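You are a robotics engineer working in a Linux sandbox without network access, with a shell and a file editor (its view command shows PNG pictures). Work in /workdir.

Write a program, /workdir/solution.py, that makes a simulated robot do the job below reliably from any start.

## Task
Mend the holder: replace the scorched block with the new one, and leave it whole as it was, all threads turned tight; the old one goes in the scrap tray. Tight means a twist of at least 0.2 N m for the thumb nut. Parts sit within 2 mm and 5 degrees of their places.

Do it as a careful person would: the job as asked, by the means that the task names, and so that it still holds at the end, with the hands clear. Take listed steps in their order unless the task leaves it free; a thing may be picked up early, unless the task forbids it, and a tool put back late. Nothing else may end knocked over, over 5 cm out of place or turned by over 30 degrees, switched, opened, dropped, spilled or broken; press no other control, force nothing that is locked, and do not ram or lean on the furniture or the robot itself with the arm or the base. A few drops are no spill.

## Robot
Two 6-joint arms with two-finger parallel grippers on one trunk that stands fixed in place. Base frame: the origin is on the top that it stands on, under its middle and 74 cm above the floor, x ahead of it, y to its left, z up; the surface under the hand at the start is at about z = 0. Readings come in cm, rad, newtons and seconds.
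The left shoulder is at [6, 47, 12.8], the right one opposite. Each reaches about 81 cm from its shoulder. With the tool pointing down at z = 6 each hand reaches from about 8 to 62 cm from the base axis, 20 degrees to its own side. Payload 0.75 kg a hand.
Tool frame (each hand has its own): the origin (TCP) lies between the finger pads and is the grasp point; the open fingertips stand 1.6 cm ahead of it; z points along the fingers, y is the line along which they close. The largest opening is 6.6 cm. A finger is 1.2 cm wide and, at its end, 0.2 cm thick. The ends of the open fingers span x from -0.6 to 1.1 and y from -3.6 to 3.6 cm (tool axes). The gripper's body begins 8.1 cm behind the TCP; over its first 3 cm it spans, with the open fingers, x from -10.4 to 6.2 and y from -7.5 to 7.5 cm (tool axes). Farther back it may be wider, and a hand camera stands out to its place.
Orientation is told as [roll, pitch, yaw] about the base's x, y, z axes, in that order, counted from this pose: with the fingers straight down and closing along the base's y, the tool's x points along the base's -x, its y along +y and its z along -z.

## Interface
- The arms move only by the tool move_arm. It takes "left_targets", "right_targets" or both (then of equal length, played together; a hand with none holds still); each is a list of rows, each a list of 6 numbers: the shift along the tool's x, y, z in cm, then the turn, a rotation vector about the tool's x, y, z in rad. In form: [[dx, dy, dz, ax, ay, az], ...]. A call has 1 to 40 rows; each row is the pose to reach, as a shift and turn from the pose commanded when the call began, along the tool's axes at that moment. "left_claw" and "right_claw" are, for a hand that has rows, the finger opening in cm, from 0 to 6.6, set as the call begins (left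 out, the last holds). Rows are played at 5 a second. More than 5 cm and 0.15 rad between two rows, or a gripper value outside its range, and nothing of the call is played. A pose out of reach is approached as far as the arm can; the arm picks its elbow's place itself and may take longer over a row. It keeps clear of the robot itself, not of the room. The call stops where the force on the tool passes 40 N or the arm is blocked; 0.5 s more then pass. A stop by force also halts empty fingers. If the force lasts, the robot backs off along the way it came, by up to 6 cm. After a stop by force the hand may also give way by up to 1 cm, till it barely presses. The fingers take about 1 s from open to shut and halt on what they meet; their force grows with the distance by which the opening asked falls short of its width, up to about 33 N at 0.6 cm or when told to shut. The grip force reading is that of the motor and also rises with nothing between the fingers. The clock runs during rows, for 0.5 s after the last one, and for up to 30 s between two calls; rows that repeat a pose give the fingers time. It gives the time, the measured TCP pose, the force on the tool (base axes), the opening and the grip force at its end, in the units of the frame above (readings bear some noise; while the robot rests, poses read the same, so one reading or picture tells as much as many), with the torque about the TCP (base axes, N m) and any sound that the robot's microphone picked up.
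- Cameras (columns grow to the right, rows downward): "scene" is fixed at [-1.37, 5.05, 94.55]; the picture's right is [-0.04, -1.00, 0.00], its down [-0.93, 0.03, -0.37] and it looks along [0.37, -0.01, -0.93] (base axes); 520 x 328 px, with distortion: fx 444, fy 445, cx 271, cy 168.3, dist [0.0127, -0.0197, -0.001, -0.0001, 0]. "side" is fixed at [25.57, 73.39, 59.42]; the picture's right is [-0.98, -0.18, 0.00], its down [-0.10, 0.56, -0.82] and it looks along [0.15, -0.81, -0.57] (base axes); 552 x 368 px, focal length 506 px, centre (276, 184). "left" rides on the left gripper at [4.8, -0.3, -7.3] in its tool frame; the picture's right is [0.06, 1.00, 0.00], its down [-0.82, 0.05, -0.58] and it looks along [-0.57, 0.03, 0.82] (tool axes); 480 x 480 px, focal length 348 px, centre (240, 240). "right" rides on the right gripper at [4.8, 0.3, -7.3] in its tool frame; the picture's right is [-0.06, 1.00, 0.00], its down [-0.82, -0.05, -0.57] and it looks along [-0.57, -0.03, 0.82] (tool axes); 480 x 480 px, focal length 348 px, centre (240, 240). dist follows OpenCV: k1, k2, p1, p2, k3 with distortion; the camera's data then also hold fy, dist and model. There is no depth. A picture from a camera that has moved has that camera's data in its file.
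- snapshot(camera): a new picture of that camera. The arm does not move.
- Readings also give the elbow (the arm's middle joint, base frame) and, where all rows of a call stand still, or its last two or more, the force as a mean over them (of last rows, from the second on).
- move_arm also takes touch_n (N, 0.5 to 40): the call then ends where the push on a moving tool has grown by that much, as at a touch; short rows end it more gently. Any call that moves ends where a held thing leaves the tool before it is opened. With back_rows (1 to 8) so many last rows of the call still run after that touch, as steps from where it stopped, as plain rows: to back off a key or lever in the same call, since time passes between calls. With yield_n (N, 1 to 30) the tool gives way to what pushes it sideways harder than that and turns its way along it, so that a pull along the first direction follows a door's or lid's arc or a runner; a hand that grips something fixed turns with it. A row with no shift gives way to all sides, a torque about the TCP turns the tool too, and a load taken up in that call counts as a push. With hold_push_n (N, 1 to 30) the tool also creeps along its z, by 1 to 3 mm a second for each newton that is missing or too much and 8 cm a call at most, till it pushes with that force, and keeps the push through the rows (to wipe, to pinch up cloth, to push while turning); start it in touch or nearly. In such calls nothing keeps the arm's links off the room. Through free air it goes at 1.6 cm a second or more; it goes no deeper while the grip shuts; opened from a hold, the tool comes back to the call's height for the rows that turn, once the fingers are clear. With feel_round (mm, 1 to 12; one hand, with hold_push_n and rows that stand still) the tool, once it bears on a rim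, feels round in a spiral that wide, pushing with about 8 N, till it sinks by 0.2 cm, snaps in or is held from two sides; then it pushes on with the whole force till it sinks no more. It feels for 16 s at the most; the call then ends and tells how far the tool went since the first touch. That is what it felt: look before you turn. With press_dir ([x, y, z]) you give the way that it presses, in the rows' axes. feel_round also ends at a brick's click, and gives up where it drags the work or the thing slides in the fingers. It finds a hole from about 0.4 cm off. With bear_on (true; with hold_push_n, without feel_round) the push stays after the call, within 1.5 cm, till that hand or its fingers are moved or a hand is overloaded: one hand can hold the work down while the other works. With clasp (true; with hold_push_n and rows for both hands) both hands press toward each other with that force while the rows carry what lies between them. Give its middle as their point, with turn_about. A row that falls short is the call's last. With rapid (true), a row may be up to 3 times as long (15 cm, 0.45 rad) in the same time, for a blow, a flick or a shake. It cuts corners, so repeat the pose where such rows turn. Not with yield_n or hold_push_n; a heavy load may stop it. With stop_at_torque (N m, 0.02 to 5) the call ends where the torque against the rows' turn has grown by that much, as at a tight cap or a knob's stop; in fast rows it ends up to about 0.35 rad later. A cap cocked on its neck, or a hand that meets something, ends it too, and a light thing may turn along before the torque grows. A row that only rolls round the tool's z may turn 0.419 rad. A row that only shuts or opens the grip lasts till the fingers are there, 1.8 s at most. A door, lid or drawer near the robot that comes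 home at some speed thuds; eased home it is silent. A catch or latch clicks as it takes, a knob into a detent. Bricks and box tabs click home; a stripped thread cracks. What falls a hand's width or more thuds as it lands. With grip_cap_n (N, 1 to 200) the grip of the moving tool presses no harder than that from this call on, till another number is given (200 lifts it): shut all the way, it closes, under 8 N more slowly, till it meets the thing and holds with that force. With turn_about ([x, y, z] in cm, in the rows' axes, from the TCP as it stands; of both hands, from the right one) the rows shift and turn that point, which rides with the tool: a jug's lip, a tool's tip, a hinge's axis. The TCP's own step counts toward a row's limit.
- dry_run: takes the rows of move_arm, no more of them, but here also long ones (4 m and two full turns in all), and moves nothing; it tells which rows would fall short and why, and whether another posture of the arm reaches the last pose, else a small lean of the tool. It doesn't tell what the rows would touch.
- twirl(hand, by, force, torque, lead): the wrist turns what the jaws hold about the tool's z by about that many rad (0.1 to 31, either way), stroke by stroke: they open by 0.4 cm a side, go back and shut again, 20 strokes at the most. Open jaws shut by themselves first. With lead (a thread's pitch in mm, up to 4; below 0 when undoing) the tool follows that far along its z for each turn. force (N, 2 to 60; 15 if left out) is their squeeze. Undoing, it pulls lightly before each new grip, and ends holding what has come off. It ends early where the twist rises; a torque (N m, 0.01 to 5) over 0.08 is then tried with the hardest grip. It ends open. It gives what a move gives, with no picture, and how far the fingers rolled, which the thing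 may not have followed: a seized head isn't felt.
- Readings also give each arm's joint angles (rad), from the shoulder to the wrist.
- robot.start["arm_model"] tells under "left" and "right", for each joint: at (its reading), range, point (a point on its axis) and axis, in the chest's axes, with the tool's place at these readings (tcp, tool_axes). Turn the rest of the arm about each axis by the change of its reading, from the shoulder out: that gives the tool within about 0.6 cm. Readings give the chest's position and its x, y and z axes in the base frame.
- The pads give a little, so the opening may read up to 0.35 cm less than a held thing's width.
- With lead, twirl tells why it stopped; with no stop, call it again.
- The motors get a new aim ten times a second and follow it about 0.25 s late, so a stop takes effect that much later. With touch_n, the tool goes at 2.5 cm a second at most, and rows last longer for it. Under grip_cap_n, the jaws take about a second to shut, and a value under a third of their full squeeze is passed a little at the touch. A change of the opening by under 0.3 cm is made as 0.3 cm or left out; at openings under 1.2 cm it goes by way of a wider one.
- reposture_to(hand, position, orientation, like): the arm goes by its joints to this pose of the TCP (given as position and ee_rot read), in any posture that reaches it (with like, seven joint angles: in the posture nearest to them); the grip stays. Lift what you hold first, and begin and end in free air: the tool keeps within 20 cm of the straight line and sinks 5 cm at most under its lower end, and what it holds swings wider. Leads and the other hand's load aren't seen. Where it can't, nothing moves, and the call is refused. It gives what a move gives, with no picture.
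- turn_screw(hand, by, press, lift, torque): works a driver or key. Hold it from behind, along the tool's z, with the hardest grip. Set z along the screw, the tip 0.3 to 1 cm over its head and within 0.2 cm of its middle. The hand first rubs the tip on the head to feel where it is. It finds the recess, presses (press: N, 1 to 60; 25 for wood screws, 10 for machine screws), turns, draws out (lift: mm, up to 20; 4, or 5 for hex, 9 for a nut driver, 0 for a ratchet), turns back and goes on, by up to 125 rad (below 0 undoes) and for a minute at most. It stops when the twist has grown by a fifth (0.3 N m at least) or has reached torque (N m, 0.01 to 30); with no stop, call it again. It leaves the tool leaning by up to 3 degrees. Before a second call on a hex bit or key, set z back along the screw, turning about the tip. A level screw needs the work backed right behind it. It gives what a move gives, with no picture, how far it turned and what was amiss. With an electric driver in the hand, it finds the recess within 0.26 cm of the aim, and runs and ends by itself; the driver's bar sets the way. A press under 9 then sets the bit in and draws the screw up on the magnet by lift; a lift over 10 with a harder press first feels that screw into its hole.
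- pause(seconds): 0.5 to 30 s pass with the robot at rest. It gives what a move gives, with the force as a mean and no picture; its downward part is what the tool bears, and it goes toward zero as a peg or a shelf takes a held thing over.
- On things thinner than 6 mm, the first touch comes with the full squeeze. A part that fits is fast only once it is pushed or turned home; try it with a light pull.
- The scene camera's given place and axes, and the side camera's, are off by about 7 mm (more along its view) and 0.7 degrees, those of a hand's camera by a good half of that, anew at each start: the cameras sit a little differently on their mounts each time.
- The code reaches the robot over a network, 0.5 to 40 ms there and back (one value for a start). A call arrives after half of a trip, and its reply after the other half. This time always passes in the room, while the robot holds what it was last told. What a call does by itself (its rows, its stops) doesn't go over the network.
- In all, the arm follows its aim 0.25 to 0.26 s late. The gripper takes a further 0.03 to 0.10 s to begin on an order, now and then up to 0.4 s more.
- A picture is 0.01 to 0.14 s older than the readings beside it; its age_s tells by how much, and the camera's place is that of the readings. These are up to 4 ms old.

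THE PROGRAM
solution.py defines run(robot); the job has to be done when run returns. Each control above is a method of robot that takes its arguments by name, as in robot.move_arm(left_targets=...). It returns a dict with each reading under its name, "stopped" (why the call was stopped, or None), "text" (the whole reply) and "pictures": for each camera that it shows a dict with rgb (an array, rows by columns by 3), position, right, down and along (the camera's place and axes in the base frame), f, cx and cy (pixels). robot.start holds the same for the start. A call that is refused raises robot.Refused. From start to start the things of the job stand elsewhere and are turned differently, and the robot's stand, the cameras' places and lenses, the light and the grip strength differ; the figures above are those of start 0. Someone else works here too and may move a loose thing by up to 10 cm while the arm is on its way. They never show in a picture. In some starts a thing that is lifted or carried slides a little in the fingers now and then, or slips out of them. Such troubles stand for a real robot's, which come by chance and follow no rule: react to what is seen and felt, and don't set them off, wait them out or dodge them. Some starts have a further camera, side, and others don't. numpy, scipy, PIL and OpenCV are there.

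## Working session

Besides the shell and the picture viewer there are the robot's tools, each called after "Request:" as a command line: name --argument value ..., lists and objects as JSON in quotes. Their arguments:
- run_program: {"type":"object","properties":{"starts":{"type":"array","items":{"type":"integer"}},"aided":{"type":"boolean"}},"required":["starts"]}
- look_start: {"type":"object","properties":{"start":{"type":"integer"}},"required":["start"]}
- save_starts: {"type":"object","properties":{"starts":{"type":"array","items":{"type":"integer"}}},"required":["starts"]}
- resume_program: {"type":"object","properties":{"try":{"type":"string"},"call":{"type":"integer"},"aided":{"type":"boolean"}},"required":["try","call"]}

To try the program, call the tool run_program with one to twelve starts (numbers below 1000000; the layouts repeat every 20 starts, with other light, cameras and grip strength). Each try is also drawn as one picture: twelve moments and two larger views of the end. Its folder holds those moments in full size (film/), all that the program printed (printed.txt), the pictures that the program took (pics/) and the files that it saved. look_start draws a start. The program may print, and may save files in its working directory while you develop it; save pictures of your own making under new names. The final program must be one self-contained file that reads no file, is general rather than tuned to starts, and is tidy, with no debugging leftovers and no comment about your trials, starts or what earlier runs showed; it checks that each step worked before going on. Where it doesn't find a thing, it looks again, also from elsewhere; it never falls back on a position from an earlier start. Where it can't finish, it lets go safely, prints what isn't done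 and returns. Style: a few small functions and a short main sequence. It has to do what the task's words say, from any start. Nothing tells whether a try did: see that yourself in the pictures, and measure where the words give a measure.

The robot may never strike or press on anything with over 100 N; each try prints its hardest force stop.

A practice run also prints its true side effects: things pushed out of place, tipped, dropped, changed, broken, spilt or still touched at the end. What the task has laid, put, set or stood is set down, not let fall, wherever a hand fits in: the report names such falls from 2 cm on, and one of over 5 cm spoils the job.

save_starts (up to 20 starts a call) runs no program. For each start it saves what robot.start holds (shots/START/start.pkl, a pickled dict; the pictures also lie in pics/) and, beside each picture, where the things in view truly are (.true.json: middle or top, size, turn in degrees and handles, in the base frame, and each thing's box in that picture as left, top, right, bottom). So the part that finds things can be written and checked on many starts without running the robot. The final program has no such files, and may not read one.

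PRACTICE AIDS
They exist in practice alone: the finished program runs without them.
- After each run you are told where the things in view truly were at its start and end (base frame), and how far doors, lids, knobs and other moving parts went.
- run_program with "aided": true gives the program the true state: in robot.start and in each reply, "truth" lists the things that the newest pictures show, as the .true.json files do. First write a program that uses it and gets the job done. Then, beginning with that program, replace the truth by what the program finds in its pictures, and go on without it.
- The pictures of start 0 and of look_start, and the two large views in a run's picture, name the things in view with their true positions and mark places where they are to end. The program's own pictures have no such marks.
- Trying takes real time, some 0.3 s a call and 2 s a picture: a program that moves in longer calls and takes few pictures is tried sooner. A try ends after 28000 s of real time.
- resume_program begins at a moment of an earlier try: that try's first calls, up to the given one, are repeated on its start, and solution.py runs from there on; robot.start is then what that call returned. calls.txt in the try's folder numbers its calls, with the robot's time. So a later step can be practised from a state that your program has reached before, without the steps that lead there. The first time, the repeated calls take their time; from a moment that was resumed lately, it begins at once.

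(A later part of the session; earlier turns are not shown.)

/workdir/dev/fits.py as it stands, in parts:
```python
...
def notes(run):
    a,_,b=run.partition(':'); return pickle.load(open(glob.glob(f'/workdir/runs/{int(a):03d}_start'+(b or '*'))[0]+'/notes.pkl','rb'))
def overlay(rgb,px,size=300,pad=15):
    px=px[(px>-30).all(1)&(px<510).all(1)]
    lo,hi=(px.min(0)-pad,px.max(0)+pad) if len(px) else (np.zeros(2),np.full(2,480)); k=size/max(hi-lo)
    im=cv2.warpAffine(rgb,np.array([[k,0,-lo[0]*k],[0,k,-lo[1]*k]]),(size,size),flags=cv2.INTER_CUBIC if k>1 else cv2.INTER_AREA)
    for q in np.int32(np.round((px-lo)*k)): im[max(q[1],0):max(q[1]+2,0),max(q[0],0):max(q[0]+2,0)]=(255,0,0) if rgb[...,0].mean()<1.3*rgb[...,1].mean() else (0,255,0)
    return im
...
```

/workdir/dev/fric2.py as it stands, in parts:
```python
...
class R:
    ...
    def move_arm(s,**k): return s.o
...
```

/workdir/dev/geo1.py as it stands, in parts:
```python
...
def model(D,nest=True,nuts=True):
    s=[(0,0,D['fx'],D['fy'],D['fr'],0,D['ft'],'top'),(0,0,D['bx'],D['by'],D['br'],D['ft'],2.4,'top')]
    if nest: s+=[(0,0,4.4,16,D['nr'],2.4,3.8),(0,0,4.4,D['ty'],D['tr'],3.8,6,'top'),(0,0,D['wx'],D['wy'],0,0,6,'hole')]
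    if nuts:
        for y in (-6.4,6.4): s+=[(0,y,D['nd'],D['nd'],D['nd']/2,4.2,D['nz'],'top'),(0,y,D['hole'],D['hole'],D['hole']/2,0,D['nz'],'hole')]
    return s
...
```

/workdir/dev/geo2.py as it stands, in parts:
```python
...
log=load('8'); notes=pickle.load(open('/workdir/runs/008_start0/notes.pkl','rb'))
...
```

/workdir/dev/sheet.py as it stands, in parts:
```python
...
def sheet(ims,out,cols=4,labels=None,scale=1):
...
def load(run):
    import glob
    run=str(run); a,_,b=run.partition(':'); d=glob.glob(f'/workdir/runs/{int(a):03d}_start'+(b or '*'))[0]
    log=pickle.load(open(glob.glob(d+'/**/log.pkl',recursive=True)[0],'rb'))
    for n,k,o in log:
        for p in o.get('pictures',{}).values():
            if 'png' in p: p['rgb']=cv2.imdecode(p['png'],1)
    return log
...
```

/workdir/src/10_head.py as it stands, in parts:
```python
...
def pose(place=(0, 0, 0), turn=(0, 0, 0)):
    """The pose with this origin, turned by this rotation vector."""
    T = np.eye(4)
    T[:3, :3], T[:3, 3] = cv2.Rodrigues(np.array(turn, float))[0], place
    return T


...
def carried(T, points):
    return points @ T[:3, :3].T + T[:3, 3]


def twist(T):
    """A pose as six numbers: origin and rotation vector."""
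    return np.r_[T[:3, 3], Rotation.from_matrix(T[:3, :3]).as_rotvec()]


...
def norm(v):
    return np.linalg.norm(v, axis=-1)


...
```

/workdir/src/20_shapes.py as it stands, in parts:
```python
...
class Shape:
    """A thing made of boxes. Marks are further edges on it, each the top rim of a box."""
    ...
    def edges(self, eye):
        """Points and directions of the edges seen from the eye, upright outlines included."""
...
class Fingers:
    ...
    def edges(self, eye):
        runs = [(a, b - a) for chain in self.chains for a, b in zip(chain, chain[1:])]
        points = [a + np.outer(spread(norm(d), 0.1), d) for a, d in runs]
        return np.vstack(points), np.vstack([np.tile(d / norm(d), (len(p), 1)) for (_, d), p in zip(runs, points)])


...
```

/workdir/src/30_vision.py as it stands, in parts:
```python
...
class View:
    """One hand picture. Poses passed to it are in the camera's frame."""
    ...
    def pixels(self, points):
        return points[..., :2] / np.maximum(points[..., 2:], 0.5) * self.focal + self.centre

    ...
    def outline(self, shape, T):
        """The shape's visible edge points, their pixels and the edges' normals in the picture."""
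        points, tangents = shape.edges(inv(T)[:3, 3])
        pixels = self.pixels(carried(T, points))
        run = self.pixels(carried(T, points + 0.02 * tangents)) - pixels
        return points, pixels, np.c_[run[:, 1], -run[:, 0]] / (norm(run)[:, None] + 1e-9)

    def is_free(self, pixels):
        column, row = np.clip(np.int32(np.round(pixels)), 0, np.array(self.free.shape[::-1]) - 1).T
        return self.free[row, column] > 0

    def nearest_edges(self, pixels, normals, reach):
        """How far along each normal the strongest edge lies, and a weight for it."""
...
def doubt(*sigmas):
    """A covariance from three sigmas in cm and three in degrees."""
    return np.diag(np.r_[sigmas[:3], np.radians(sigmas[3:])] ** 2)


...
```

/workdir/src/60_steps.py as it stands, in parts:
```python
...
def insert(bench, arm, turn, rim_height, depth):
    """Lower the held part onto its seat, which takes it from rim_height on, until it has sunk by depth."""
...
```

View /workdir/view/a.png

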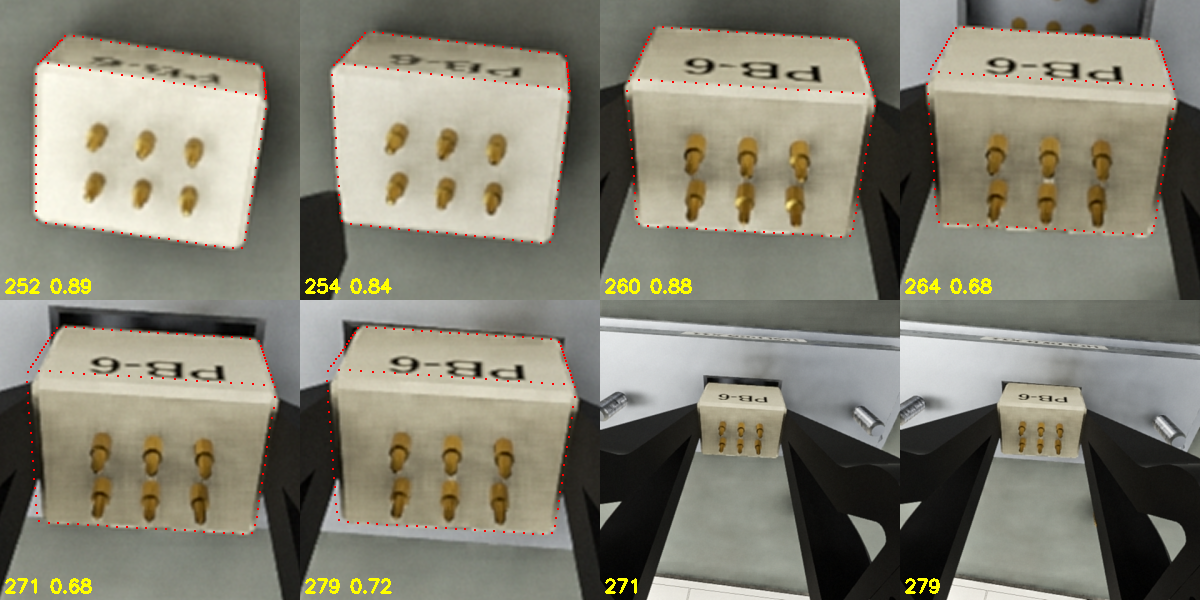

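```bash
cd /workdir && cat > dev/blk.py <<'E'
import sys,glob; sys.path.insert(0,'/workdir/dev')
from fits import *
ims=[];lab=[]
for run in ['11:20','11:27','11:30','10:20','10:27','10:30']:
    try: log=load(run); N=notes(run)
    except Exception as e: print(run,e); continue
    F=[n for n in N if n[0]=='fit' and n[6]=='block']
    seen=set()
    for n in F:
        c=n[1]; o=log[c][2]; rgb=list(o['pictures'].values())[0]['rgb']
        tr=[(t['name'][:5],t['yaw']) for t in o.get('truth',[]) if 'block' in t['name']]
        px=n[2]; lo,hi=px.min(0)-10,px.max(0)+10; k=150/max(hi-lo)
        im=cv2.warpAffine(rgb,np.array([[k,0,-lo[0]*k],[0,k,-lo[1]*k]]),(150,150),flags=cv2.INTER_CUBIC)
        key=(im[50:100,50:100].mean()>110, round(o[log[c][1]['camera']+'_ee_rot'][2]))
        if key in seen: continue
        seen.add(key); ims.append(im); lab.append('%s/%d'%(run,c)); print(run,c,tr,o[log[c][1]['camera']+'_ee_rot'][2])
sheet(ims,'/workdir/view/a.png',8,lab)
E
python3 dev/blk.py; cat dev/geo2.py dev/geo3.py
```

```text
import sys,pickle,glob; sys.path.insert(0,'/workdir/dev')
from sheet import *
for f in sorted(glob.glob('/workdir/src/[1-3]*.py')): exec(open(f).read())
np.set_printoptions(precision=3,suppress=True,linewidth=170)
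log=load('8'); notes=pickle.load(open('/workdir/runs/008_start0/notes.pkl','rb'))
cams={n[1]:n[2:] for n in notes if n[0]=='cam'}
def view(i):
    v=View(log[i][2]['pictures']['left']); c,tool,w=cams[i]; v.cover_fingers(inv(c)@tool,w); return v,c
def bundle(model,p0,ids,place,fixed=(),dbt=doubt(.1,.1,.1,.5,.5,.5),reaches=(6,4,3,2,2,2)):
    """model(p)->Shape ; numeric shape derivative through nearest points"""
    p=dict(p0); vs=[view(i) for i in ids]; Ts=[inv(c)@(place[k] if isinstance(place,list) else place) for k,(v,c) in enumerate(vs)]; G=list(Ts)
    names=[n for n in p if n not in fixed]
    for reach in reaches:
        obs=[]
        for (v,c),T in zip(vs,Ts):
            pts,px,nm=v.outline(model(p),T); fr=v.is_free(px); pts,px,nm=pts[fr],px[fr],nm[fr]
            off,w=v.nearest_edges(px,nm,reach); tgt=px+nm*off[:,None]
            D=[]
            for n in names:
                q=dict(p); q[n]+=1e-4; p2=model(q).edges(inv(T)[:3,3])[0]
                d=p2[None]-pts[:,None]; j=norm(d).argmin(1); d=d[np.arange(len(pts)),j]; d[norm(d)>5e-4]=0; D.append(d/1e-4)
            obs.append((v,pts,np.array(D),nm,tgt,w))
        def res(x):
            r=[x[:len(names)]*0.5]
            for k,(v,pts,D,nm,tgt,w) in enumerate(obs):
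                s=x[len(names)+6*k:][:6]; T=Ts[k]@pose(s[:3],s[3:])
                r.append(w*((v.pixels(carried(T,pts+np.tensordot(x[:len(names)],D,1)))-tgt)*nm).sum(1))
                r.append(twist(inv(G[k])@T)/np.sqrt(np.diag(dbt)))
            return np.concatenate(r)
        b=least_squares(res,np.zeros(len(names)+6*len(vs)),loss='cauchy',f_scale=reach/4,max_nfev=15)
        for n,d in zip(names,b.x): p[n]+=d
        Ts=[T@pose(s[:3],s[3:]) for T,s in zip(Ts,b.x[len(names):].reshape(-1,6))]
    print({n:round(float(x),3) for n,x in p.items()})
    for i,(v,c),T,g in zip(ids,vs,Ts,G): print(i,twist(inv(g)@T)*[10,10,10,57,57,57])
    return p,[draw(v,model(p),T) for (v,c),T in zip(vs,Ts)]
def draw(v,shape,T,size=380):
    pts,px,nm=v.outline(shape,T); px=px[v.is_free(px)]
    lo,hi=px.min(0)-12,px.max(0)+12; k=size/max(hi-lo)
    im=cv2.warpAffine(v.rgb,np.array([[k,0,-lo[0]*k],[0,k,-lo[1]*k]]),(size,size),flags=cv2.INTER_CUBIC)
    for q in (px-lo)*k: cv2.circle(im,tuple(np.int32(np.round(q))),1,(255,0,0),-1)
    return im
def crop(i,x,y,r,size=380):
    k=size/2/r
    return cv2.warpAffine(log[i][2]['pictures']['left']['rgb'],np.array([[k,0,-(x-r)*k],[0,k,-(y-r)*k]],float),(size,size),flags=cv2.INTER_CUBIC)
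H=pose((29.5,10,0))
if __name__=='__main__':
    sheet([crop(237,270,135,70),crop(237,82,140,35),crop(147,420,150,30),crop(173,450,197,30),crop(141,220,185,55),crop(190,262,125,65),crop(190,140,265,50),crop(196,245,110,65)],'/workdir/view/a.png',4)
exec(open('/workdir/dev/geo2.py').read().split("if __name__")[0].replace("    for i,(v,c),T,g in zip(ids,vs,Ts,G): print","    for i,(v,c),T,g in list(zip(ids,vs,Ts,G))[:3]: print"))
def cyl(d,a,b,x=0,y=0): return box(d,d,d/2,a,b,x,y)
def base(p):
    return Shape([box(p['fx'],p['fy'],.57,0,.49),box(p['bx'],p['by'],.36,.49,2.4)]+[cyl(p['sd'],2.4,p['sh']-.1,0,s*p['sy']) for s in (1,-1)],
      [box(p['px'],p['py'],0,0,2.4)]+[cyl(p['td'],0,p['sh'],0,s*p['sy']) for s in (1,-1)]+[cyl(p['pd'],0,p['pz'],a*p['pa'],b*p['pb']) for a in (1,-1) for b in (1,0,-1)],feet=False)
p,ims=bundle(base,dict(fx=7.17,fy=20.09,bx=6.35,by=16.32,sd=.8,sh=4.5,sy=6.4,px=3.0,py=4.0,td=.6,pd=.34,pz=1.42,pa=.38,pb=.76),[235,237,239,241,243,246,249],H,fixed=['sy'],reaches=(4,3,2,2,2))
def block(p): return Shape([box(p['x'],p['y'],.1,p['f'],p['h'])])
B=pose((38.4,3.7,0),(0,0,np.radians(-43)))
p,ims2=bundle(block,dict(x=2.6,y=3.6,h=2.3,f=0),[145,151,153,188,190,194,196,237,241,243],B,fixed=['y','f'])
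def nest(p): return Shape([box(p['x'],p['y'],.62,0,1.4),box(p['tx'],p['ty'],.34,1.4,3.6)],[box(p['wx'],p['wy'],0,0,3.6)]+[cyl(p['hd'],0,1.4,0,s*p['sy']) for s in (1,-1)])
p,ims3=bundle(nest,dict(x=4.4,y=16,tx=4.4,ty=5.2,wx=2.35,wy=3.1,hd=.9,sy=6.4),[182,184,186],pose((19.6,14,0)),fixed=['y'])
sheet([ims[1],ims[3],crop(80,235,310,30),crop(143,237,310,30),crop(141,232,300,45),crop(128,205,438,25),crop(130,232,160,70),crop(196,150,180,45)],'/workdir/view/a.png',4)Traceback (most recent call last):
  File "/workdir/dev/blk.py", line 14, in <module>
    key=(im[50:100,50:100].mean()>110, round(o[log[c][1]['camera']+'_ee_rot'][2]))
                                             ~^^^^^^^^^^^^^^^^^^^^^^^^^^^^^^^
KeyError: 'left_ee_rot'
```

```bash
cd /workdir && python3 - <<'E'
s=open('dev/blk.py').read()
s=s.replace("key=(im[50:100,50:100].mean()>110, round(o[log[c][1]['camera']+'_ee_rot'][2]))","key=(im[50:100,50:100].mean()>110, round(np.arctan2(n[4][1,0],n[4][0,0])))").replace("; print(run,c,tr,o[log[c][1]['camera']+'_ee_rot'][2])","; print(run,c,tr)")
open('dev/blk.py','w').write(s)
E
python3 dev/blk.py
```

```text
11:20 213 [('block', -133.0), ('scorc', -90.0)]
11:20 227 [('block', -133.0), ('scorc', -91.0)]
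11:20 252 [('block', -133.0), ('scorc', -105.0)]
11:27 227 [('block', 126.0), ('scorc', -90.0)]
11:27 240 [('block', 126.0), ('scorc', -50.0)]
11:30 227 [('block', -73.0), ('scorc', -90.0)]
11:30 242 [('block', -73.0), ('scorc', -77.0)]
11:30 289 [('block', -90.0), ('scorc', -77.0)]
```

View /workdir/view/a.png

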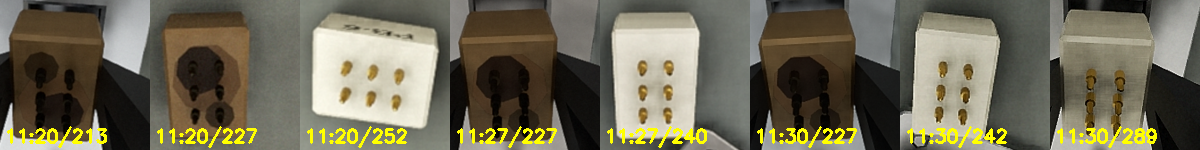

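```bash
cd /workdir && python3 - <<'E'
import sys,json,glob; sys.path.insert(0,'dev')
from sheet import *
ims=[];lab=[]
for s in range(20):
    for c in ('left','right','side'):
        try: d=json.load(open(f'shots/{s}/pics/000_{c}.true.json')); cam=json.load(open(f'shots/{s}/pics/000_{c}.json'))
        except: continue
        for t in d['things']:
            if t['name']=='block' and t['box'][2]-t['box'][0]>30:
                im=cv2.imread(f'shots/{s}/pics/000_{c}.png')[...,::-1]; b=t['box']; x,y=(b[0]+b[2])/2,(b[1]+b[3])/2; r=max(b[2]-b[0],b[3]-b[1])*.6; k=60/r
                e=np.array(cam['position'])-t['centre']; az=(np.degrees(np.arctan2(e[1],e[0]))-t['yaw']+180)%360-180
                ims.append(cv2.warpAffine(im,np.array([[k,0,-(x-r)*k],[0,k,-(y-r)*k]]),(120,120),flags=cv2.INTER_CUBIC)); lab.append(int(az))
o=np.argsort(lab); sheet([ims[i] for i in o],'view/a.png',9,[lab[i] for i in o]); print(len(ims))
E
```

```text
Traceback (most recent call last):
  File "<stdin>", line 9, in <module>
KeyError: 'box'
```

```bash
cd /workdir && python3 - <<'E'
import sys,json,glob; sys.path.insert(0,'dev')
from sheet import *
ims=[];lab=[]
for s in range(20):
    for c in ('left','right','side'):
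        try: d=json.load(open(f'shots/{s}/pics/000_{c}.true.json')); cam=json.load(open(f'shots/{s}/pics/000_{c}.json'))
        except: continue
        for t in d['things']:
            if t['name']=='block' and 'box' in t and t['box'][2]-t['box'][0]>30:
                im=cv2.imread(f'shots/{s}/pics/000_{c}.png')[...,::-1]; b=t['box']; x,y=(b[0]+b[2])/2,(b[1]+b[3])/2; r=max(b[2]-b[0],b[3]-b[1])*.6; k=60/r
                e=np.array(cam['position'])-t['centre']; az=(np.degrees(np.arctan2(e[1],e[0]))-t['yaw']+180)%360-180
                ims.append(cv2.warpAffine(im,np.array([[k,0,-(x-r)*k],[0,k,-(y-r)*k]]),(120,120),flags=cv2.INTER_CUBIC)); lab.append(int(az))
o=np.argsort(lab); sheet([ims[i] for i in o],'view/a.png',9,[lab[i] for i in o]); print(len(ims))
E
```

```text
16
```

View /workdir/view/a.png

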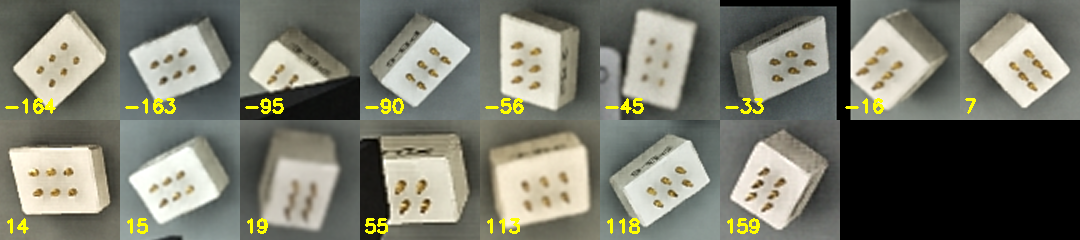

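```bash
cd /workdir && cat > dev/geo4.py <<'E'
import sys,pickle,glob; sys.path.insert(0,'/workdir/dev')
from fits import *
for f in sorted(glob.glob('/workdir/src/[1-3]*.py')): exec(open(f).read())
np.set_printoptions(precision=2,suppress=True,linewidth=170)
def gather(runs,name):
    out=[]
    for run in runs:
        log=load(run)
        for n in notes(run):
            if n[0]=='fit' and n[6]==name and n[3]>0.4:
                p=list(log[n[1]][2]['pictures'].values())[0]; v=View(p)
                dark=np.uint8(p['rgb'].max(2)<32); v.free[cv2.dilate(cv2.morphologyEx(dark,cv2.MORPH_OPEN,np.ones((15,15))),np.ones((9,9)))>0]=0
                out.append(dict(tag='%s/%d'%(run,n[1]),v=v,T=n[4],G=n[5]))
    return out
def bundle(model,p0,data,fixed=(),dbt=doubt(.3,.3,.3,1,1,2),reaches=(4,3,3,2,2,2),show=99):
    p=dict(p0); Ts=[d['G'] if d.get('useG') else d['T'] for d in data]; G=list(Ts)
    names=[n for n in p if n not in fixed]
    for reach in reaches:
        obs=[]
        for d,T in zip(data,Ts):
            v=d['v']; pts,px,nm=v.outline(model(p),T); fr=v.is_free(px); pts,px,nm=pts[fr],px[fr],nm[fr]
            off,w=v.nearest_edges(px,nm,reach); tgt=px+nm*off[:,None]
            D=[]
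            for n in names:
                q=dict(p); q[n]+=1e-4; p2=model(q).edges(inv(T)[:3,3])[0]
                e=p2[None]-pts[:,None]; j=norm(e).argmin(1); e=e[np.arange(len(pts)),j]; e[norm(e)>5e-4]=0; D.append(e/1e-4)
            obs.append((v,pts,np.array(D),nm,tgt,w))
        def res(x):
            r=[x[:len(names)]*0.5]
            for k,(v,pts,D,nm,tgt,w) in enumerate(obs):
                s=x[len(names)+6*k:][:6]; T=Ts[k]@pose(s[:3],s[3:])
                r.append(w*((v.pixels(carried(T,pts+np.tensordot(x[:len(names)],D,1)))-tgt)*nm).sum(1))
                r.append(twist(inv(G[k])@T)/np.sqrt(np.diag(dbt)))
            return np.concatenate(r)
        b=least_squares(res,np.zeros(len(names)+6*len(data)),loss='cauchy',f_scale=reach/4,max_nfev=10)
        for n,e in zip(names,b.x): p[n]+=e
        Ts=[T@pose(s[:3],s[3:]) for T,s in zip(Ts,b.x[len(names):].reshape(-1,6))]
    print({n:round(float(x),3) for n,x in p.items()})
    for d,T in list(zip(data,Ts))[:show]: print(d['tag'],twist(inv(d['G'])@T)*[10,10,10,57,57,57])
    return p,[overlay(d['v'].rgb,d['v'].outline(model(p),T)[1]) for d,T in zip(data,Ts)]
if __name__=='__main__':
    D=gather(['11:20','11:27','11:30'],'block'); print([d['tag'] for d in D])
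    D=[d for d in D if d['tag'] in '11:20/213 11:20/227 11:20/229 11:20/237 11:20/252 11:20/254 11:20/260 11:27/227 11:27/240 11:27/242 11:27/251 11:30/242 11:30/244 11:30/227'.split()]
    for d in D: d['T']=d['T']@pose((0,0,-0.1))
    def block(p): return Shape([box(p['x'],p['y'],p['r'],p['f'],p['h'])],[box(p['x']-2*p['c'],p['y']-2*p['c'],0.05,0,2.4)])
    p,ims=bundle(block,dict(x=2.6,y=3.6,r=0.2,f=0.12,h=2.28,c=0.12),D,fixed=['y'])
    sheet(ims[:12],'/workdir/view/a.png',4,[d['tag'] for d in D])
E
python3 dev/geo4.py
```

```text
['11:20/213', '11:20/217', '11:20/227', '11:20/229', '11:20/237', '11:20/241', '11:20/243', '11:20/252', '11:20/254', '11:20/260', '11:20/264', '11:20/271', '11:20/279', '11:20/285', '11:20/293', '11:20/303', '11:20/310', '11:20/319', '11:20/328', '11:20/334', '11:20/341', '11:20/347', '11:20/358', '11:20/365', '11:27/227', '11:27/229', '11:27/231', '11:27/240', '11:27/242', '11:27/251', '11:27/255', '11:27/261', '11:30/227', '11:30/231', '11:30/233', '11:30/242', '11:30/244', '11:30/250', '11:30/254', '11:30/267', '11:30/272', '11:30/278', '11:30/289', '11:30/294', '11:30/299', '11:30/308', '11:30/317', '11:30/326', '11:30/333', '11:30/340', '11:30/353', '11:30/364']
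{'x': 2.615, 'y': 3.6, 'r': 0.181, 'f': 0.13, 'h': 2.4, 'c': 0.002}
11:20/213 [-0.18  0.25 -0.95 -0.05  0.03  0.11]
11:20/227 [ 0.54  0.63 -3.72 -0.33 -0.89 -2.43]
11:20/229 [-0.02  0.08 -1.31 -0.12  0.05 -0.26]
11:20/237 [-0.03 -0.31 -1.56 -4.41 -0.21 -0.66]
11:20/252 [-0.55  0.29  1.4  -0.15 -0.31 -1.96]
11:20/254 [-0.32  0.16 -0.5   0.13 -0.03  0.06]
11:20/260 [ 0.07  0.72 -1.11  2.8   0.37  1.25]
11:27/227 [ 0.3   0.16 -0.59 -0.13  0.69  0.15]
11:27/240 [-0.14 -0.48  0.98 -0.21  1.2  -1.74]
11:27/242 [-0.13 -0.87  0.86 -0.1   1.48  0.31]
11:27/251 [ 0.99  0.27 -1.29 -0.17  1.34  0.56]
11:30/227 [-0.14 -0.3  -0.53  0.19  0.05 -0.16]
11:30/242 [-0.67  0.39 -0.21  0.13  0.25 -2.42]
11:30/244 [-0.18  0.36 -0.3   0.1   0.34 -0.16]
```

```bash
cd /workdir && cat > dev/geo5.py <<'E'
exec(open('/workdir/dev/geo4.py').read().split("if __name__")[0])
D=gather(['11:20','11:27','11:30'],'block')
D=[d for d in D if d['tag'] in '11:20/252 11:20/254 11:20/260 11:27/240 11:27/242 11:27/251 11:30/242 11:30/244 11:30/250'.split()]
for d in D: d['T']=d['T']@pose((0,0,-0.12))
def block(p): return Shape([box(p['x'],p['y'],p['r'],p['f'],p['h'])]+[box(p['pd'],p['pd'],p['pd']/2,2.4,p['ph'],a*p['pa'],b*p['pb']) for a in (1,-1) for b in (1,0,-1)])
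p,ims=bundle(block,dict(x=2.6,y=3.6,r=0.2,f=0.12,h=2.28,pd=.34,ph=2.9,pa=.38,pb=.76),D,fixed=['y','f','h'],reaches=(3,3,2,2,2))
D2=[d for d in D if d['tag'] in '11:20/260 11:27/251 11:30/250'.split()]
def big(d):
    px=d['v'].outline(BLOCK,d['T'])[1]; lo,hi=px.min(0)-12,px.max(0)+12; k=400/max(hi-lo)
    return cv2.warpAffine(d['v'].rgb,np.array([[k,0,-lo[0]*k],[0,k,-lo[1]*k]]),(400,400),flags=cv2.INTER_CUBIC)
sheet([big(d) for d in D2]+[cv2.resize(ims[k],(400,400)) for k in (2,5,8)],'/workdir/view/a.png',3)
E
python3 dev/geo5.py
```

```text
{'x': 2.607, 'y': 3.6, 'r': 0.211, 'f': 0.12, 'h': 2.28, 'pd': 0.281, 'ph': 2.786, 'pa': 0.398, 'pb': 0.767}
11:20/252 [-0.89  0.38  2.99  0.05  0.25 -1.86]
11:20/254 [-0.71  0.29  1.19  0.51  0.52  0.15]
11:20/260 [-0.86  0.38  1.38  0.23  1.06  0.17]
11:27/240 [-0.06 -0.84  2.7  -0.79  1.09 -1.78]
11:27/242 [-0.04 -1.27  2.49 -0.67  1.34  0.3 ]
11:27/251 [ 1.01 -0.25  0.39 -0.83  1.36  0.58]
11:30/242 [-0.71  0.81  1.68  0.72  0.35 -2.47]
11:30/244 [-0.17  0.71  1.41  0.64  0.3  -0.13]
11:30/250 [ 0.17  1.45  0.96  0.79 -0.   -0.2 ]
```

View /workdir/view/a.png

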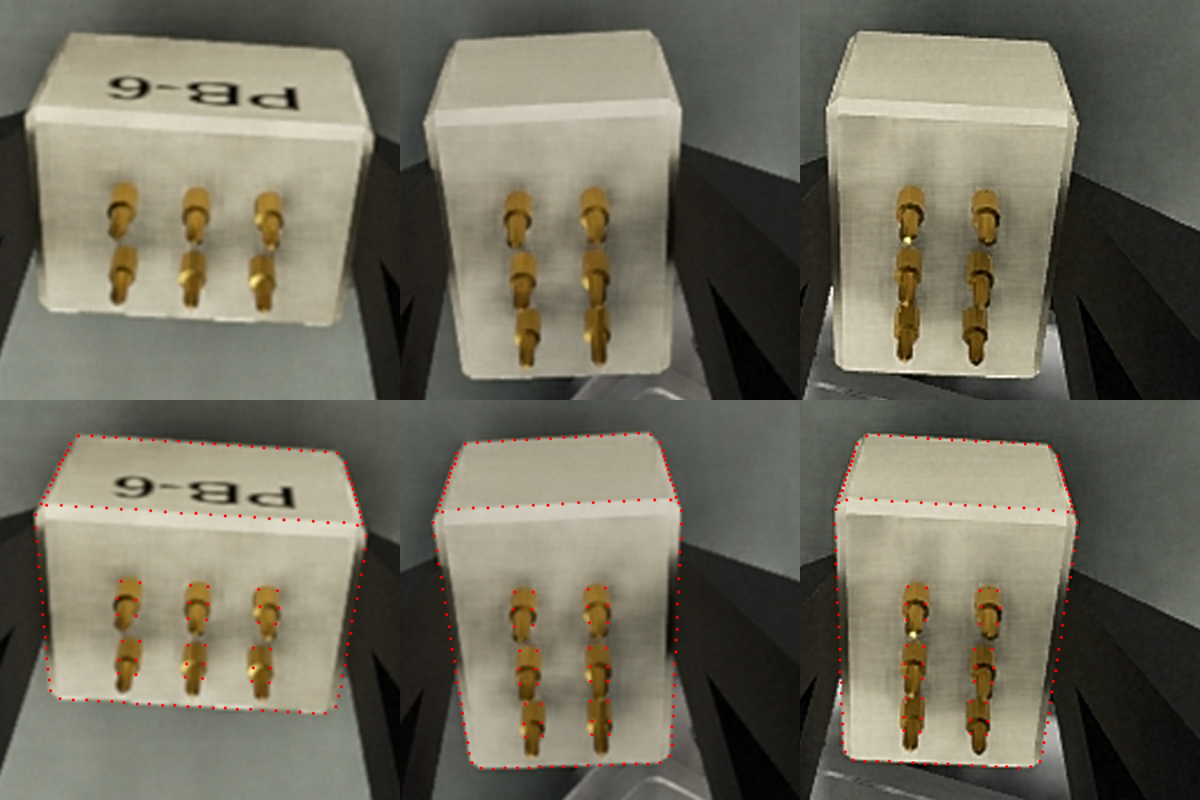

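```bash
cd /workdir && cat > dev/geo6.py <<'E'
exec(open('/workdir/dev/geo4.py').read().split("if __name__")[0])
D=[]
for d in gather(['11:20','11:27','11:30'],'Shape'):
    c=int(d['tag'].split('/')[1])
    if c>130: continue
    for y in STUDS:
        T=d['T']@pose((0,y,3.8)); px=d['v'].pixels(T[:3,3])
        if norm(T[:3,3])<16 and abs(px-240).max()<120: D.append(dict(tag=d['tag'],v=d['v'],T=T,G=T))
print([(d['tag'],round(norm(d['T'][:3,3]),1)) for d in D])
for d in D: 
    s,_,m=d['v'].fit(NUT,d['T'],doubt(.5,.5,.3,.5,.5,5)); print(d['tag'],round(m,2),twist(inv(d['T'])@s)[:3]*10)
def nut(p): return Shape([rod(p['d'],p['f'],p['h'])],[rod(p['hd'],0,p['hh'])])
p,ims=bundle(nut,dict(d=2.64,f=0.4,h=1.6,hd=.86,hh=1.6),D,fixed=['hh'],dbt=doubt(.004,.004,.004,.05,.05,.05),show=0)
L=gather(['11:27'],'nut')
print([d['tag'] for d in L])
sheet(ims[:4]+[overlay(d['v'].rgb,d['v'].outline(NUT,d['T'])[1]) for d in L[:8]],'/workdir/view/a.png',4,[d['tag'] for d in D[:4]+L[:8]])
E
python3 dev/geo6.py
```

```text
[('11:20/19', np.float64(16.0)), ('11:20/40', np.float64(15.2)), ('11:20/42', np.float64(12.9)), ('11:20/112', np.float64(15.8)), ('11:20/114', np.float64(13.7)), ('11:27/40', np.float64(14.6)), ('11:27/42', np.float64(12.6)), ('11:27/116', np.float64(15.2)), ('11:27/118', np.float64(13.0)), ('11:30/41', np.float64(14.9)), ('11:30/43', np.float64(12.7)), ('11:30/112', np.float64(15.3)), ('11:30/114', np.float64(13.1))]
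11:20/19 0.87 [-0.19  0.06  2.29]
11:20/40 0.69 [-0.96 -0.    2.19]
11:20/42 0.68 [-0.66 -0.03  1.32]
11:20/112 0.81 [ 0.13 -0.72  1.79]
11:20/114 0.79 [ 0.17 -0.95  1.6 ]
11:27/40 0.82 [-0.08 -0.45  1.16]
11:27/42 0.8 [-0.22 -0.62  1.45]
11:27/116 0.86 [-0.04  0.29  0.51]
11:27/118 0.79 [-0.23  0.48  0.94]
11:30/41 0.88 [ 0.1  -0.5   1.11]
11:30/43 0.79 [ 0.04 -1.08  1.91]
11:30/112 0.88 [-0.07  0.47  0.87]
11:30/114 0.79 [-0.44  0.7   1.6 ]
{'d': 2.693, 'f': 0.628, 'h': 1.597, 'hd': 0.892, 'hh': 1.6}
['11:27/172', '11:27/176', '11:27/310', '11:27/312', '11:27/319', '11:27/322', '11:27/410', '11:27/412', '11:27/421', '11:27/426']
```

View /workdir/view/a.png

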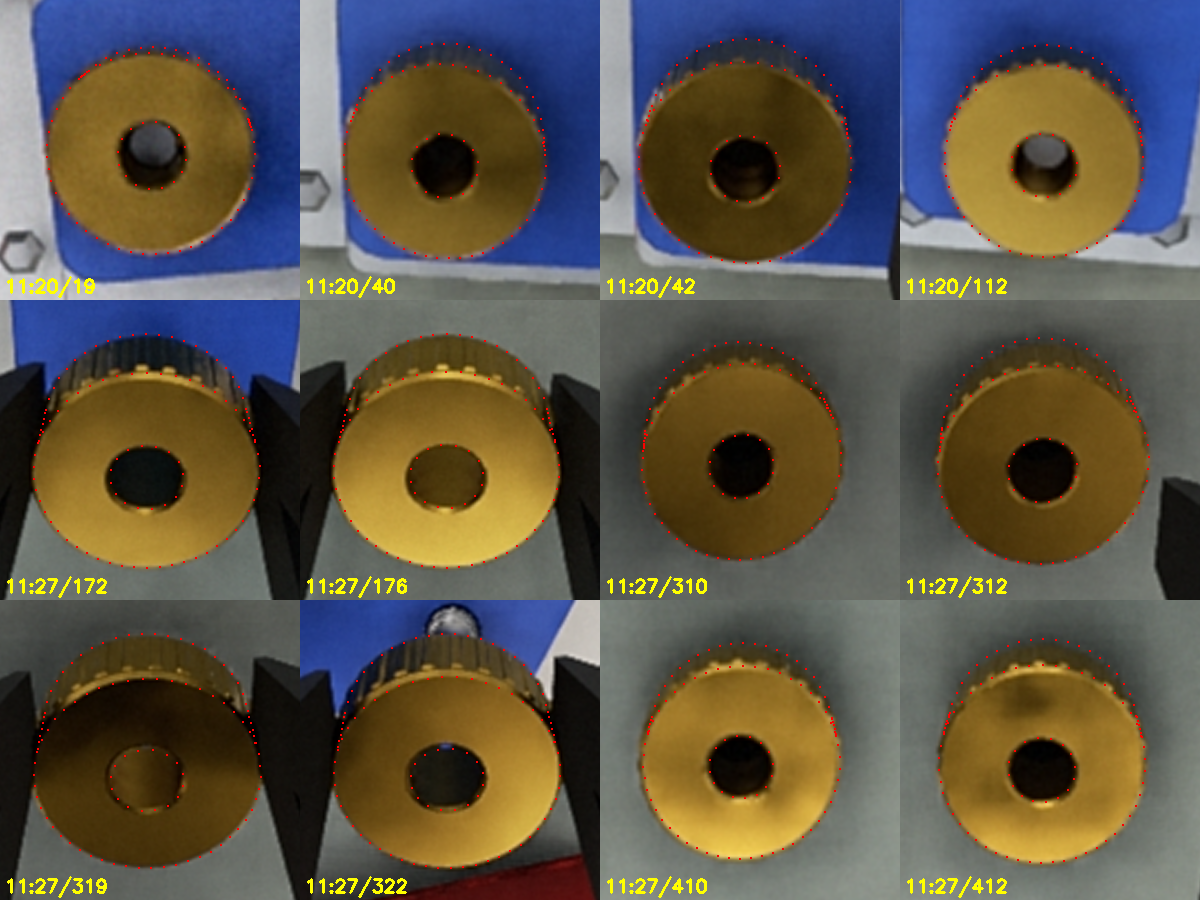

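```bash
cd /workdir && cat runs/012_start27/printed.txt | cut -c1-260 | head -60; cat runs/012_start27/solution.py | head -50
```

```text
+.02 j6 -0.977 Tz 0.22 w 2.59 22.9  
+.02 j6 -0.955 Tz 0.21 w 2.59 23.1  
+.02 j6 -0.937 Tz 0.25 w 2.59 23.3  
+.02 j6 -0.916 Tz 0.23 w 2.59 22.9  
+.02 j6 -0.894 Tz 0.2 w 2.59 22.8  
+.02 j6 -0.88 Tz 0.21 w 2.59 22.9 [-10.0] 
pause j6 -0.876 Tz 0.1 w 2.59 22.3  
+.3 j6 -0.583 Tz 0.26 w 2.59 23.0 [-10.0] 
hard j6 -0.578 Tz 0.23 w 2.55 32.6  
+.04 j6 -0.541 Tz 0.26 w 2.55 32.3  
+.04 j6 -0.501 Tz 0.21 w 2.55 31.6  
+.04 j6 -0.464 Tz 0.24 w 2.55 31.4 [-10.0] 
+.3 j6 -0.164 Tz 0.37 w 2.55 32.7 [-11.0] 
pause j6 -0.161 Tz 0.21 w 2.55 32.6  
twirl j6 0.222 Tz -0.01 w 4.07 0.0 [-12.0] 
[]
import numpy as np
def run(robot):
    def yaw():
        o=robot.snapshot(camera='right')
        return [t['yaw'] for t in o['truth'] if t['name']=='thumb nut' and abs(t['centre'][1]+6.4)<2]
    def show(tag,o,y=False): print(tag,'j6',o['right_joint angles'][6],'Tz',o['right_wrist_torque'][2],'w',o['right_width'],o['right_grip_force'],yaw() if y else '',(o['stopped'] or '')[:70])
    def roll(a,n=1,**k): return robot.move_arm(right_targets=[[0,0,0,0,0,a*(i+1)/n] for i in range(n)],**k)
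    for i in range(6): show('+.02',roll(.02),i==5)
    show('pause',robot.pause(seconds=2))
    show('+.3',roll(.3,5),1)
    show('hard',roll(0,1,right_claw=0,grip_cap_n=200))
    for i in range(3): show('+.04',roll(.04),i==2)
    show('+.3',roll(.3,5),1)
    show('pause',robot.pause(seconds=2))
    o=robot.twirl(hand='right',by=1,force=30,torque=0.4); show('twirl',o,1); print([l for l in o['text'].split('\n') if ':' not in l or len(l)>80])
```

```bash
cd /workdir && cat > solution.py <<'E'
import numpy as np
def run(robot):
    def yaw():
        o=robot.snapshot(camera='right')
        return [t['yaw'] for t in o['truth'] if t['name']=='thumb nut' and abs(t['centre'][1]+6.4)<2]
    def show(tag,o,y=False): print(tag,'t',o['clock'],'j6',o['right_joint angles'][6],'Tz',o['right_wrist_torque'][2],'w',o['right_width'],o['right_grip_force'],o['right_position'],yaw() if y else '',(o['stopped'] or '')[:200])
    def roll(a,n=1,**k): return robot.move_arm(right_targets=[[0,0,0,0,0,a*(i+1)/n] for i in range(n)],**k)
    o=robot.twirl(hand='right',by=2,force=25,torque=0.25,lead=1.25); show('twirl',o,1); print(o['text'][:600]); print(o.keys())
    o=robot.twirl(hand='right',by=2,force=25,torque=0.35,lead=1.25); show('twirl',o,1); print(o['text'][:300])
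    o=robot.twirl(hand='right',by=2,force=25,torque=0.6,lead=1.25); show('twirl',o,1); print(o['text'][:300])
    show('hard',roll(0,1,right_claw=0,grip_cap_n=200))
    show('fast',roll(.8,2),1)
    show('open',roll(0,1,right_claw=3.6))
    show('hard',roll(0,1,right_claw=0,grip_cap_n=200))
    for i in range(8): show('back',roll(-.03),1)
E
```

```text
(no output)
```

Request:
resume_program --try "011_start27" --call 399 --aided true

```text
start 27: the program ran to its end; ended at 626 s after 27 calls; force stops 0; side effects: none; picture: runs/013_start27/film.png
truly, at the start (base frame, cm): block middle [35.9, -10.7, 1.7], turned 126.0 degrees; connector nest middle [29.5, 0.0, 4.2], turned -90.0 degrees; thumb nut middle [29.5, 6.4, 4.6], turned -90.0 degrees; thumb nut middle [29.5, -6.4, 4.6], turned -90.0 degrees; scorched block middle [29.5, 0.0, 3.1], turned -90.0 degrees; scrap tray top [15.7, -13.1, 0.4], turned 40.0 degrees; test holder leaflet middle [58.8, 1.8, 13.3], turned -105.0 degrees; scrap tray middle [15.7, -13.1, 1.4], turned 40.0 degrees; parts bin middle [37.0, -57.0, 5.0], turned -92.0 degrees
truly, at the end (base frame, cm): block middle [29.5, 0.0, 3.1], turned 90.0 degrees; connector nest middle [29.6, 0.0, 4.2], turned -90.0 degrees; thumb nut middle [38.9, 7.5, 0.8], turned -170.0 degrees; thumb nut middle [29.5, -6.4, 4.6], turned -10.0 degrees; scorched block middle [15.7, -12.7, 2.1], turned -50.0 degrees; scrap tray top [15.8, -13.1, 0.4], turned 40.0 degrees; scrap tray middle [15.8, -13.1, 1.4], turned 40.0 degrees; parts bin middle [37.0, 56.0, 5.0], turned -88.0 degrees; test holder leaflet middle [58.8, 1.8, 13.3], turned -105.0 degrees
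eft_wrist_torque: [0.04, 0.03, 0.0]
left_width: 3.77
left_grip_force: 0.2
left_joint angles: [-0.058, -0.52, 0.0, 2.004, 0.054, 1.723, -0.023]
left_elbow: [-3.7, 46.42, 41.81]
right_position: [29.79, -6.65, 6.31]
right_ee_rot: [-0.009, 0.01, 0.019]
right_wrist_force: [-0.1, -1.2, 0.3]
right_mean force: [0.32, 0.64, 0.05]
right_wrist_torque: [0.02, -0.03, 0.0]
right_width: 4.11
right_grip_force: 0.1
right_joint angles: [1.035, 0.475, 0.0, 
dict_keys(['stopped', 'text', 'clock', 'left_position', 'left_ee_rot', 'left_wrist_force', 'left_mean force', 'left_wrist_torque', 'left_width', 'left_grip_force', 'left_joint angles', 'left_elbow', 'right_position', 'right_ee_rot', 'right_wrist_force', 'right_mean force', 'right_wrist_torque', 'right_width', 'right_grip_force', 'right_joint angles', 'right_elbow', 'chest position', 'chest axes', 'fingers rolled', 'strokes', 'truth', 'pictures'])
twirl t 568.5 j6 1.937 Tz 0.05 w 4.07 0.0 [29.68, -6.56, 6.4] [-11.0] 
clock: 568.5
left_position: [24.91, 47.01, 24.52]
left_ee_rot: [-0.056, 0.061, 0.028]
left_wrist_force: [0.7, -0.9, -0.1]
left_mean force: [0.03, -0.3, 0.14]
left_wrist_torque: [-0.05, 0.01, 0.0]
left_width: 3.77
left_grip_force: 0.1
left_joint angles: [-0.058, -0.52, 0.0, 2.004, 0.054, 1.723, -0.02
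twirl t 615.8 j6 1.534 Tz 0.0 w 0.0 25.7 [30.94, -5.91, 7.71] [-10.0] the grip shut on nothing
clock: 615.8
left_position: [24.91, 47.01, 24.52]
left_ee_rot: [-0.056, 0.061, 0.028]
left_wrist_force: [0.0, 0.2, 0.3]
left_mean force: [-0.02, -0.03, -0.06]
left_wrist_torque: [0.01, 0.0, 0.01]
left_width: 3.77
left_grip_force: 0.1
left_joint angles: [-0.058, -0.52, 0.0, 2.004, 0.054, 1.723, -0.02
hard t 616.5 j6 1.534 Tz -0.02 w 0.0 25.9 [30.94, -5.92, 7.7]  
fast t 617.4 j6 2.325 Tz 0.03 w 0.0 25.6 [30.91, -6.02, 7.68] [-10.0] 
open t 618.5 j6 2.332 Tz -0.04 w 3.59 0.0 [30.89, -6.04, 7.68]  
hard t 619.6 j6 2.332 Tz -0.02 w 0.0 25.7 [30.96, -6.06, 7.67]  
back t 620.3 j6 2.309 Tz -0.04 w 0.0 25.5 [30.92, -6.07, 7.68] [-10.0] 
back t 621.1 j6 2.279 Tz -0.02 w 0.0 25.6 [30.95, -6.02, 7.68] [-10.0] 
back t 622.0 j6 2.253 Tz -0.04 w 0.0 25.5 [30.98, -5.95, 7.68] [-10.0] 
back t 622.7 j6 2.22 Tz 0.01 w 0.0 25.8 [30.94, -5.93, 7.67] [-10.0] 
back t 623.4 j6 2.183 Tz -0.01 w 0.0 26.1 [30.89, -5.92, 7.66] [-10.0] 
back t 624.1 j6 2.161 Tz -0.04 w 0.0 25.9 [30.92, -5.96, 7.56] [-10.0] 
back t 624.8 j6 2.124 Tz 0.01 w 0.0 25.6 [30.88, -5.98, 7.55] [-10.0] 
back t 625.6 j6 2.105 Tz -0.04 w 0.0 26.0 [30.92, -6.03, 7.52] [-10.0]
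```

```bash
cd /workdir && head -8 runs/013_start27/printed.txt | cut -c1-250; grep -n twirl runs/013_start27/printed.txt runs/013_start27/calls.txt | cut -c1-400
```

```text
twirl t 550.9 j6 1.014 Tz 0.0 w 4.11 0.1 [29.79, -6.65, 6.31] [-10.0] 
clock: 550.9
left_position: [24.91, 47.01, 24.52]
left_ee_rot: [-0.056, 0.061, 0.028]
left_wrist_force: [-0.2, 0.9, -0.6]
left_mean force: [0.04, 0.2, 0.18]
left_wrist_torque: [0.04, 0.03, 0.0]
left_width: 3.77
runs/013_start27/printed.txt:1:twirl t 550.9 j6 1.014 Tz 0.0 w 4.11 0.1 [29.79, -6.65, 6.31] [-10.0] 
runs/013_start27/printed.txt:21:twirl t 568.5 j6 1.937 Tz 0.05 w 4.07 0.0 [29.68, -6.56, 6.4] [-11.0] 
runs/013_start27/printed.txt:31:twirl t 615.8 j6 1.534 Tz 0.0 w 0.0 25.7 [30.94, -5.91, 7.71] [-10.0] the grip shut on nothing
runs/013_start27/calls.txt:400:400 550.9 s twirl
runs/013_start27/calls.txt:402:402 568.5 s twirl
runs/013_start27/calls.txt:404:404 615.8 s twirl
```

```bash
cd /workdir && cat > solution.py <<'E'
import numpy as np
def run(robot):
    def yaw():
        o=robot.snapshot(camera='right')
        return [t['yaw'] for t in o['truth'] if t['name']=='thumb nut' and abs(t['centre'][1]+6.4)<2]
    def show(tag,o,y=False): print(tag,'t',o['clock'],'j6',o['right_joint angles'][6],'Tz',o['right_wrist_torque'][2],o['right_grip_force'],yaw() if y else '',(o['stopped'] or '')[:200])
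    def roll(a,n=1,**k): return robot.move_arm(right_targets=[[0,0,0,0,0,a*(i+1)/n] for i in range(n)],**k)
    def tail(o): print([l for l in o['text'].split('\n') if not l.startswith(('left_','right_','chest','clock'))])
    o=robot.twirl(hand='right',by=2,force=25,torque=0.22,lead=1.25); show('twirl',o,1); tail(o)
    show('hard',roll(0,1,right_claw=0,grip_cap_n=200))
    show('fast',roll(.8,2),1)
    show('open',roll(0,1,right_claw=3.6))
    show('back',roll(-2,5))
    show('hard',roll(0,1,right_claw=0,grip_cap_n=200))
    show('fast',roll(2,5),1)
    show('open',roll(0,1,right_claw=3.6))
    show('hard',roll(0,1,right_claw=0,grip_cap_n=200))
    for i in range(10): show('back',roll(-.02),1)
E
```

```text
(no output)
```

Request:
resume_program --try "011_start27" --call 399 --aided true

```text
start 27: the program ran to its end; ended at 572 s after 32 calls; force stops 0; side effects: th nut is still touched; picture: runs/014_start27/film.png
truly, at the start (base frame, cm): block middle [35.9, -10.7, 1.7], turned 126.0 degrees; connector nest middle [29.5, 0.0, 4.2], turned -90.0 degrees; thumb nut middle [29.5, 6.4, 4.6], turned -90.0 degrees; thumb nut middle [29.5, -6.4, 4.6], turned -90.0 degrees; scorched block middle [29.5, 0.0, 3.1], turned -90.0 degrees; scrap tray top [15.7, -13.1, 0.4], turned 40.0 degrees; test holder leaflet middle [58.8, 1.8, 13.3], turned -105.0 degrees; scrap tray middle [15.7, -13.1, 1.4], turned 40.0 degrees; parts bin middle [37.0, -57.0, 5.0], turned -92.0 degrees
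truly, at the end (base frame, cm): block middle [29.5, 0.0, 3.1], turned 90.0 degrees; connector nest middle [29.5, 0.0, 4.2], turned -90.0 degrees; thumb nut middle [38.9, 7.5, 0.8], turned -170.0 degrees; thumb nut middle [29.5, -6.4, 4.6], turned -8.0 degrees; scorched block middle [15.7, -12.7, 2.1], turned -50.0 degrees; scrap tray top [15.8, -13.1, 0.4], turned 40.0 degrees; scrap tray middle [15.8, -13.1, 1.4], turned 40.0 degrees; parts bin middle [37.0, 56.0, 5.0], turned -88.0 degrees; test holder leaflet middle [58.8, 1.8, 13.3], turned -105.0 degrees
twirl t 556.3 j6 -0.876 Tz 0.03 0.1 [-10.0] the twist at the wrist rose to the torque asked for
['fingers rolled: 0.75', 'strokes: 2', 'stopped: the twist at the wrist rose to the torque asked for']
hard t 557.4 j6 -0.876 Tz -0.05 33.5  
fast t 558.3 j6 -0.099 Tz 0.31 32.8 [-10.0] 
open t 559.2 j6 -0.079 Tz 0.01 0.0  
back t 560.8 j6 -2.061 Tz -0.03 0.0  
hard t 561.7 j6 -2.07 Tz -0.05 33.2  
fast t 563.3 j6 -0.094 Tz 0.29 32.6 [-10.0] 
open t 564.2 j6 -0.086 Tz 0.05 0.1  
hard t 565.1 j6 -0.082 Tz 0.11 32.9  
back t 565.8 j6 -0.082 Tz -0.13 32.6 [-10.0] 
back t 566.5 j6 -0.093 Tz -0.36 33.2 [-10.0] 
back t 567.3 j6 -0.11 Tz -0.34 32.2 [-10.0] 
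back t 568.0 j6 -0.138 Tz -0.37 33.1 [-9.0] 
back t 568.7 j6 -0.164 Tz -0.25 32.8 [-9.0] 
back t 569.4 j6 -0.178 Tz -0.3 33.0 [-9.0] 
back t 570.2 j6 -0.195 Tz -0.31 32.7 [-9.0] 
back t 570.9 j6 -0.215 Tz -0.32 32.8 [-9.0] 
back t 571.6 j6 -0.232 Tz -0.36 33.1 [-8.0] 
back t 572.3 j6 -0.257 Tz -0.28 33.3 [-8.0]
```

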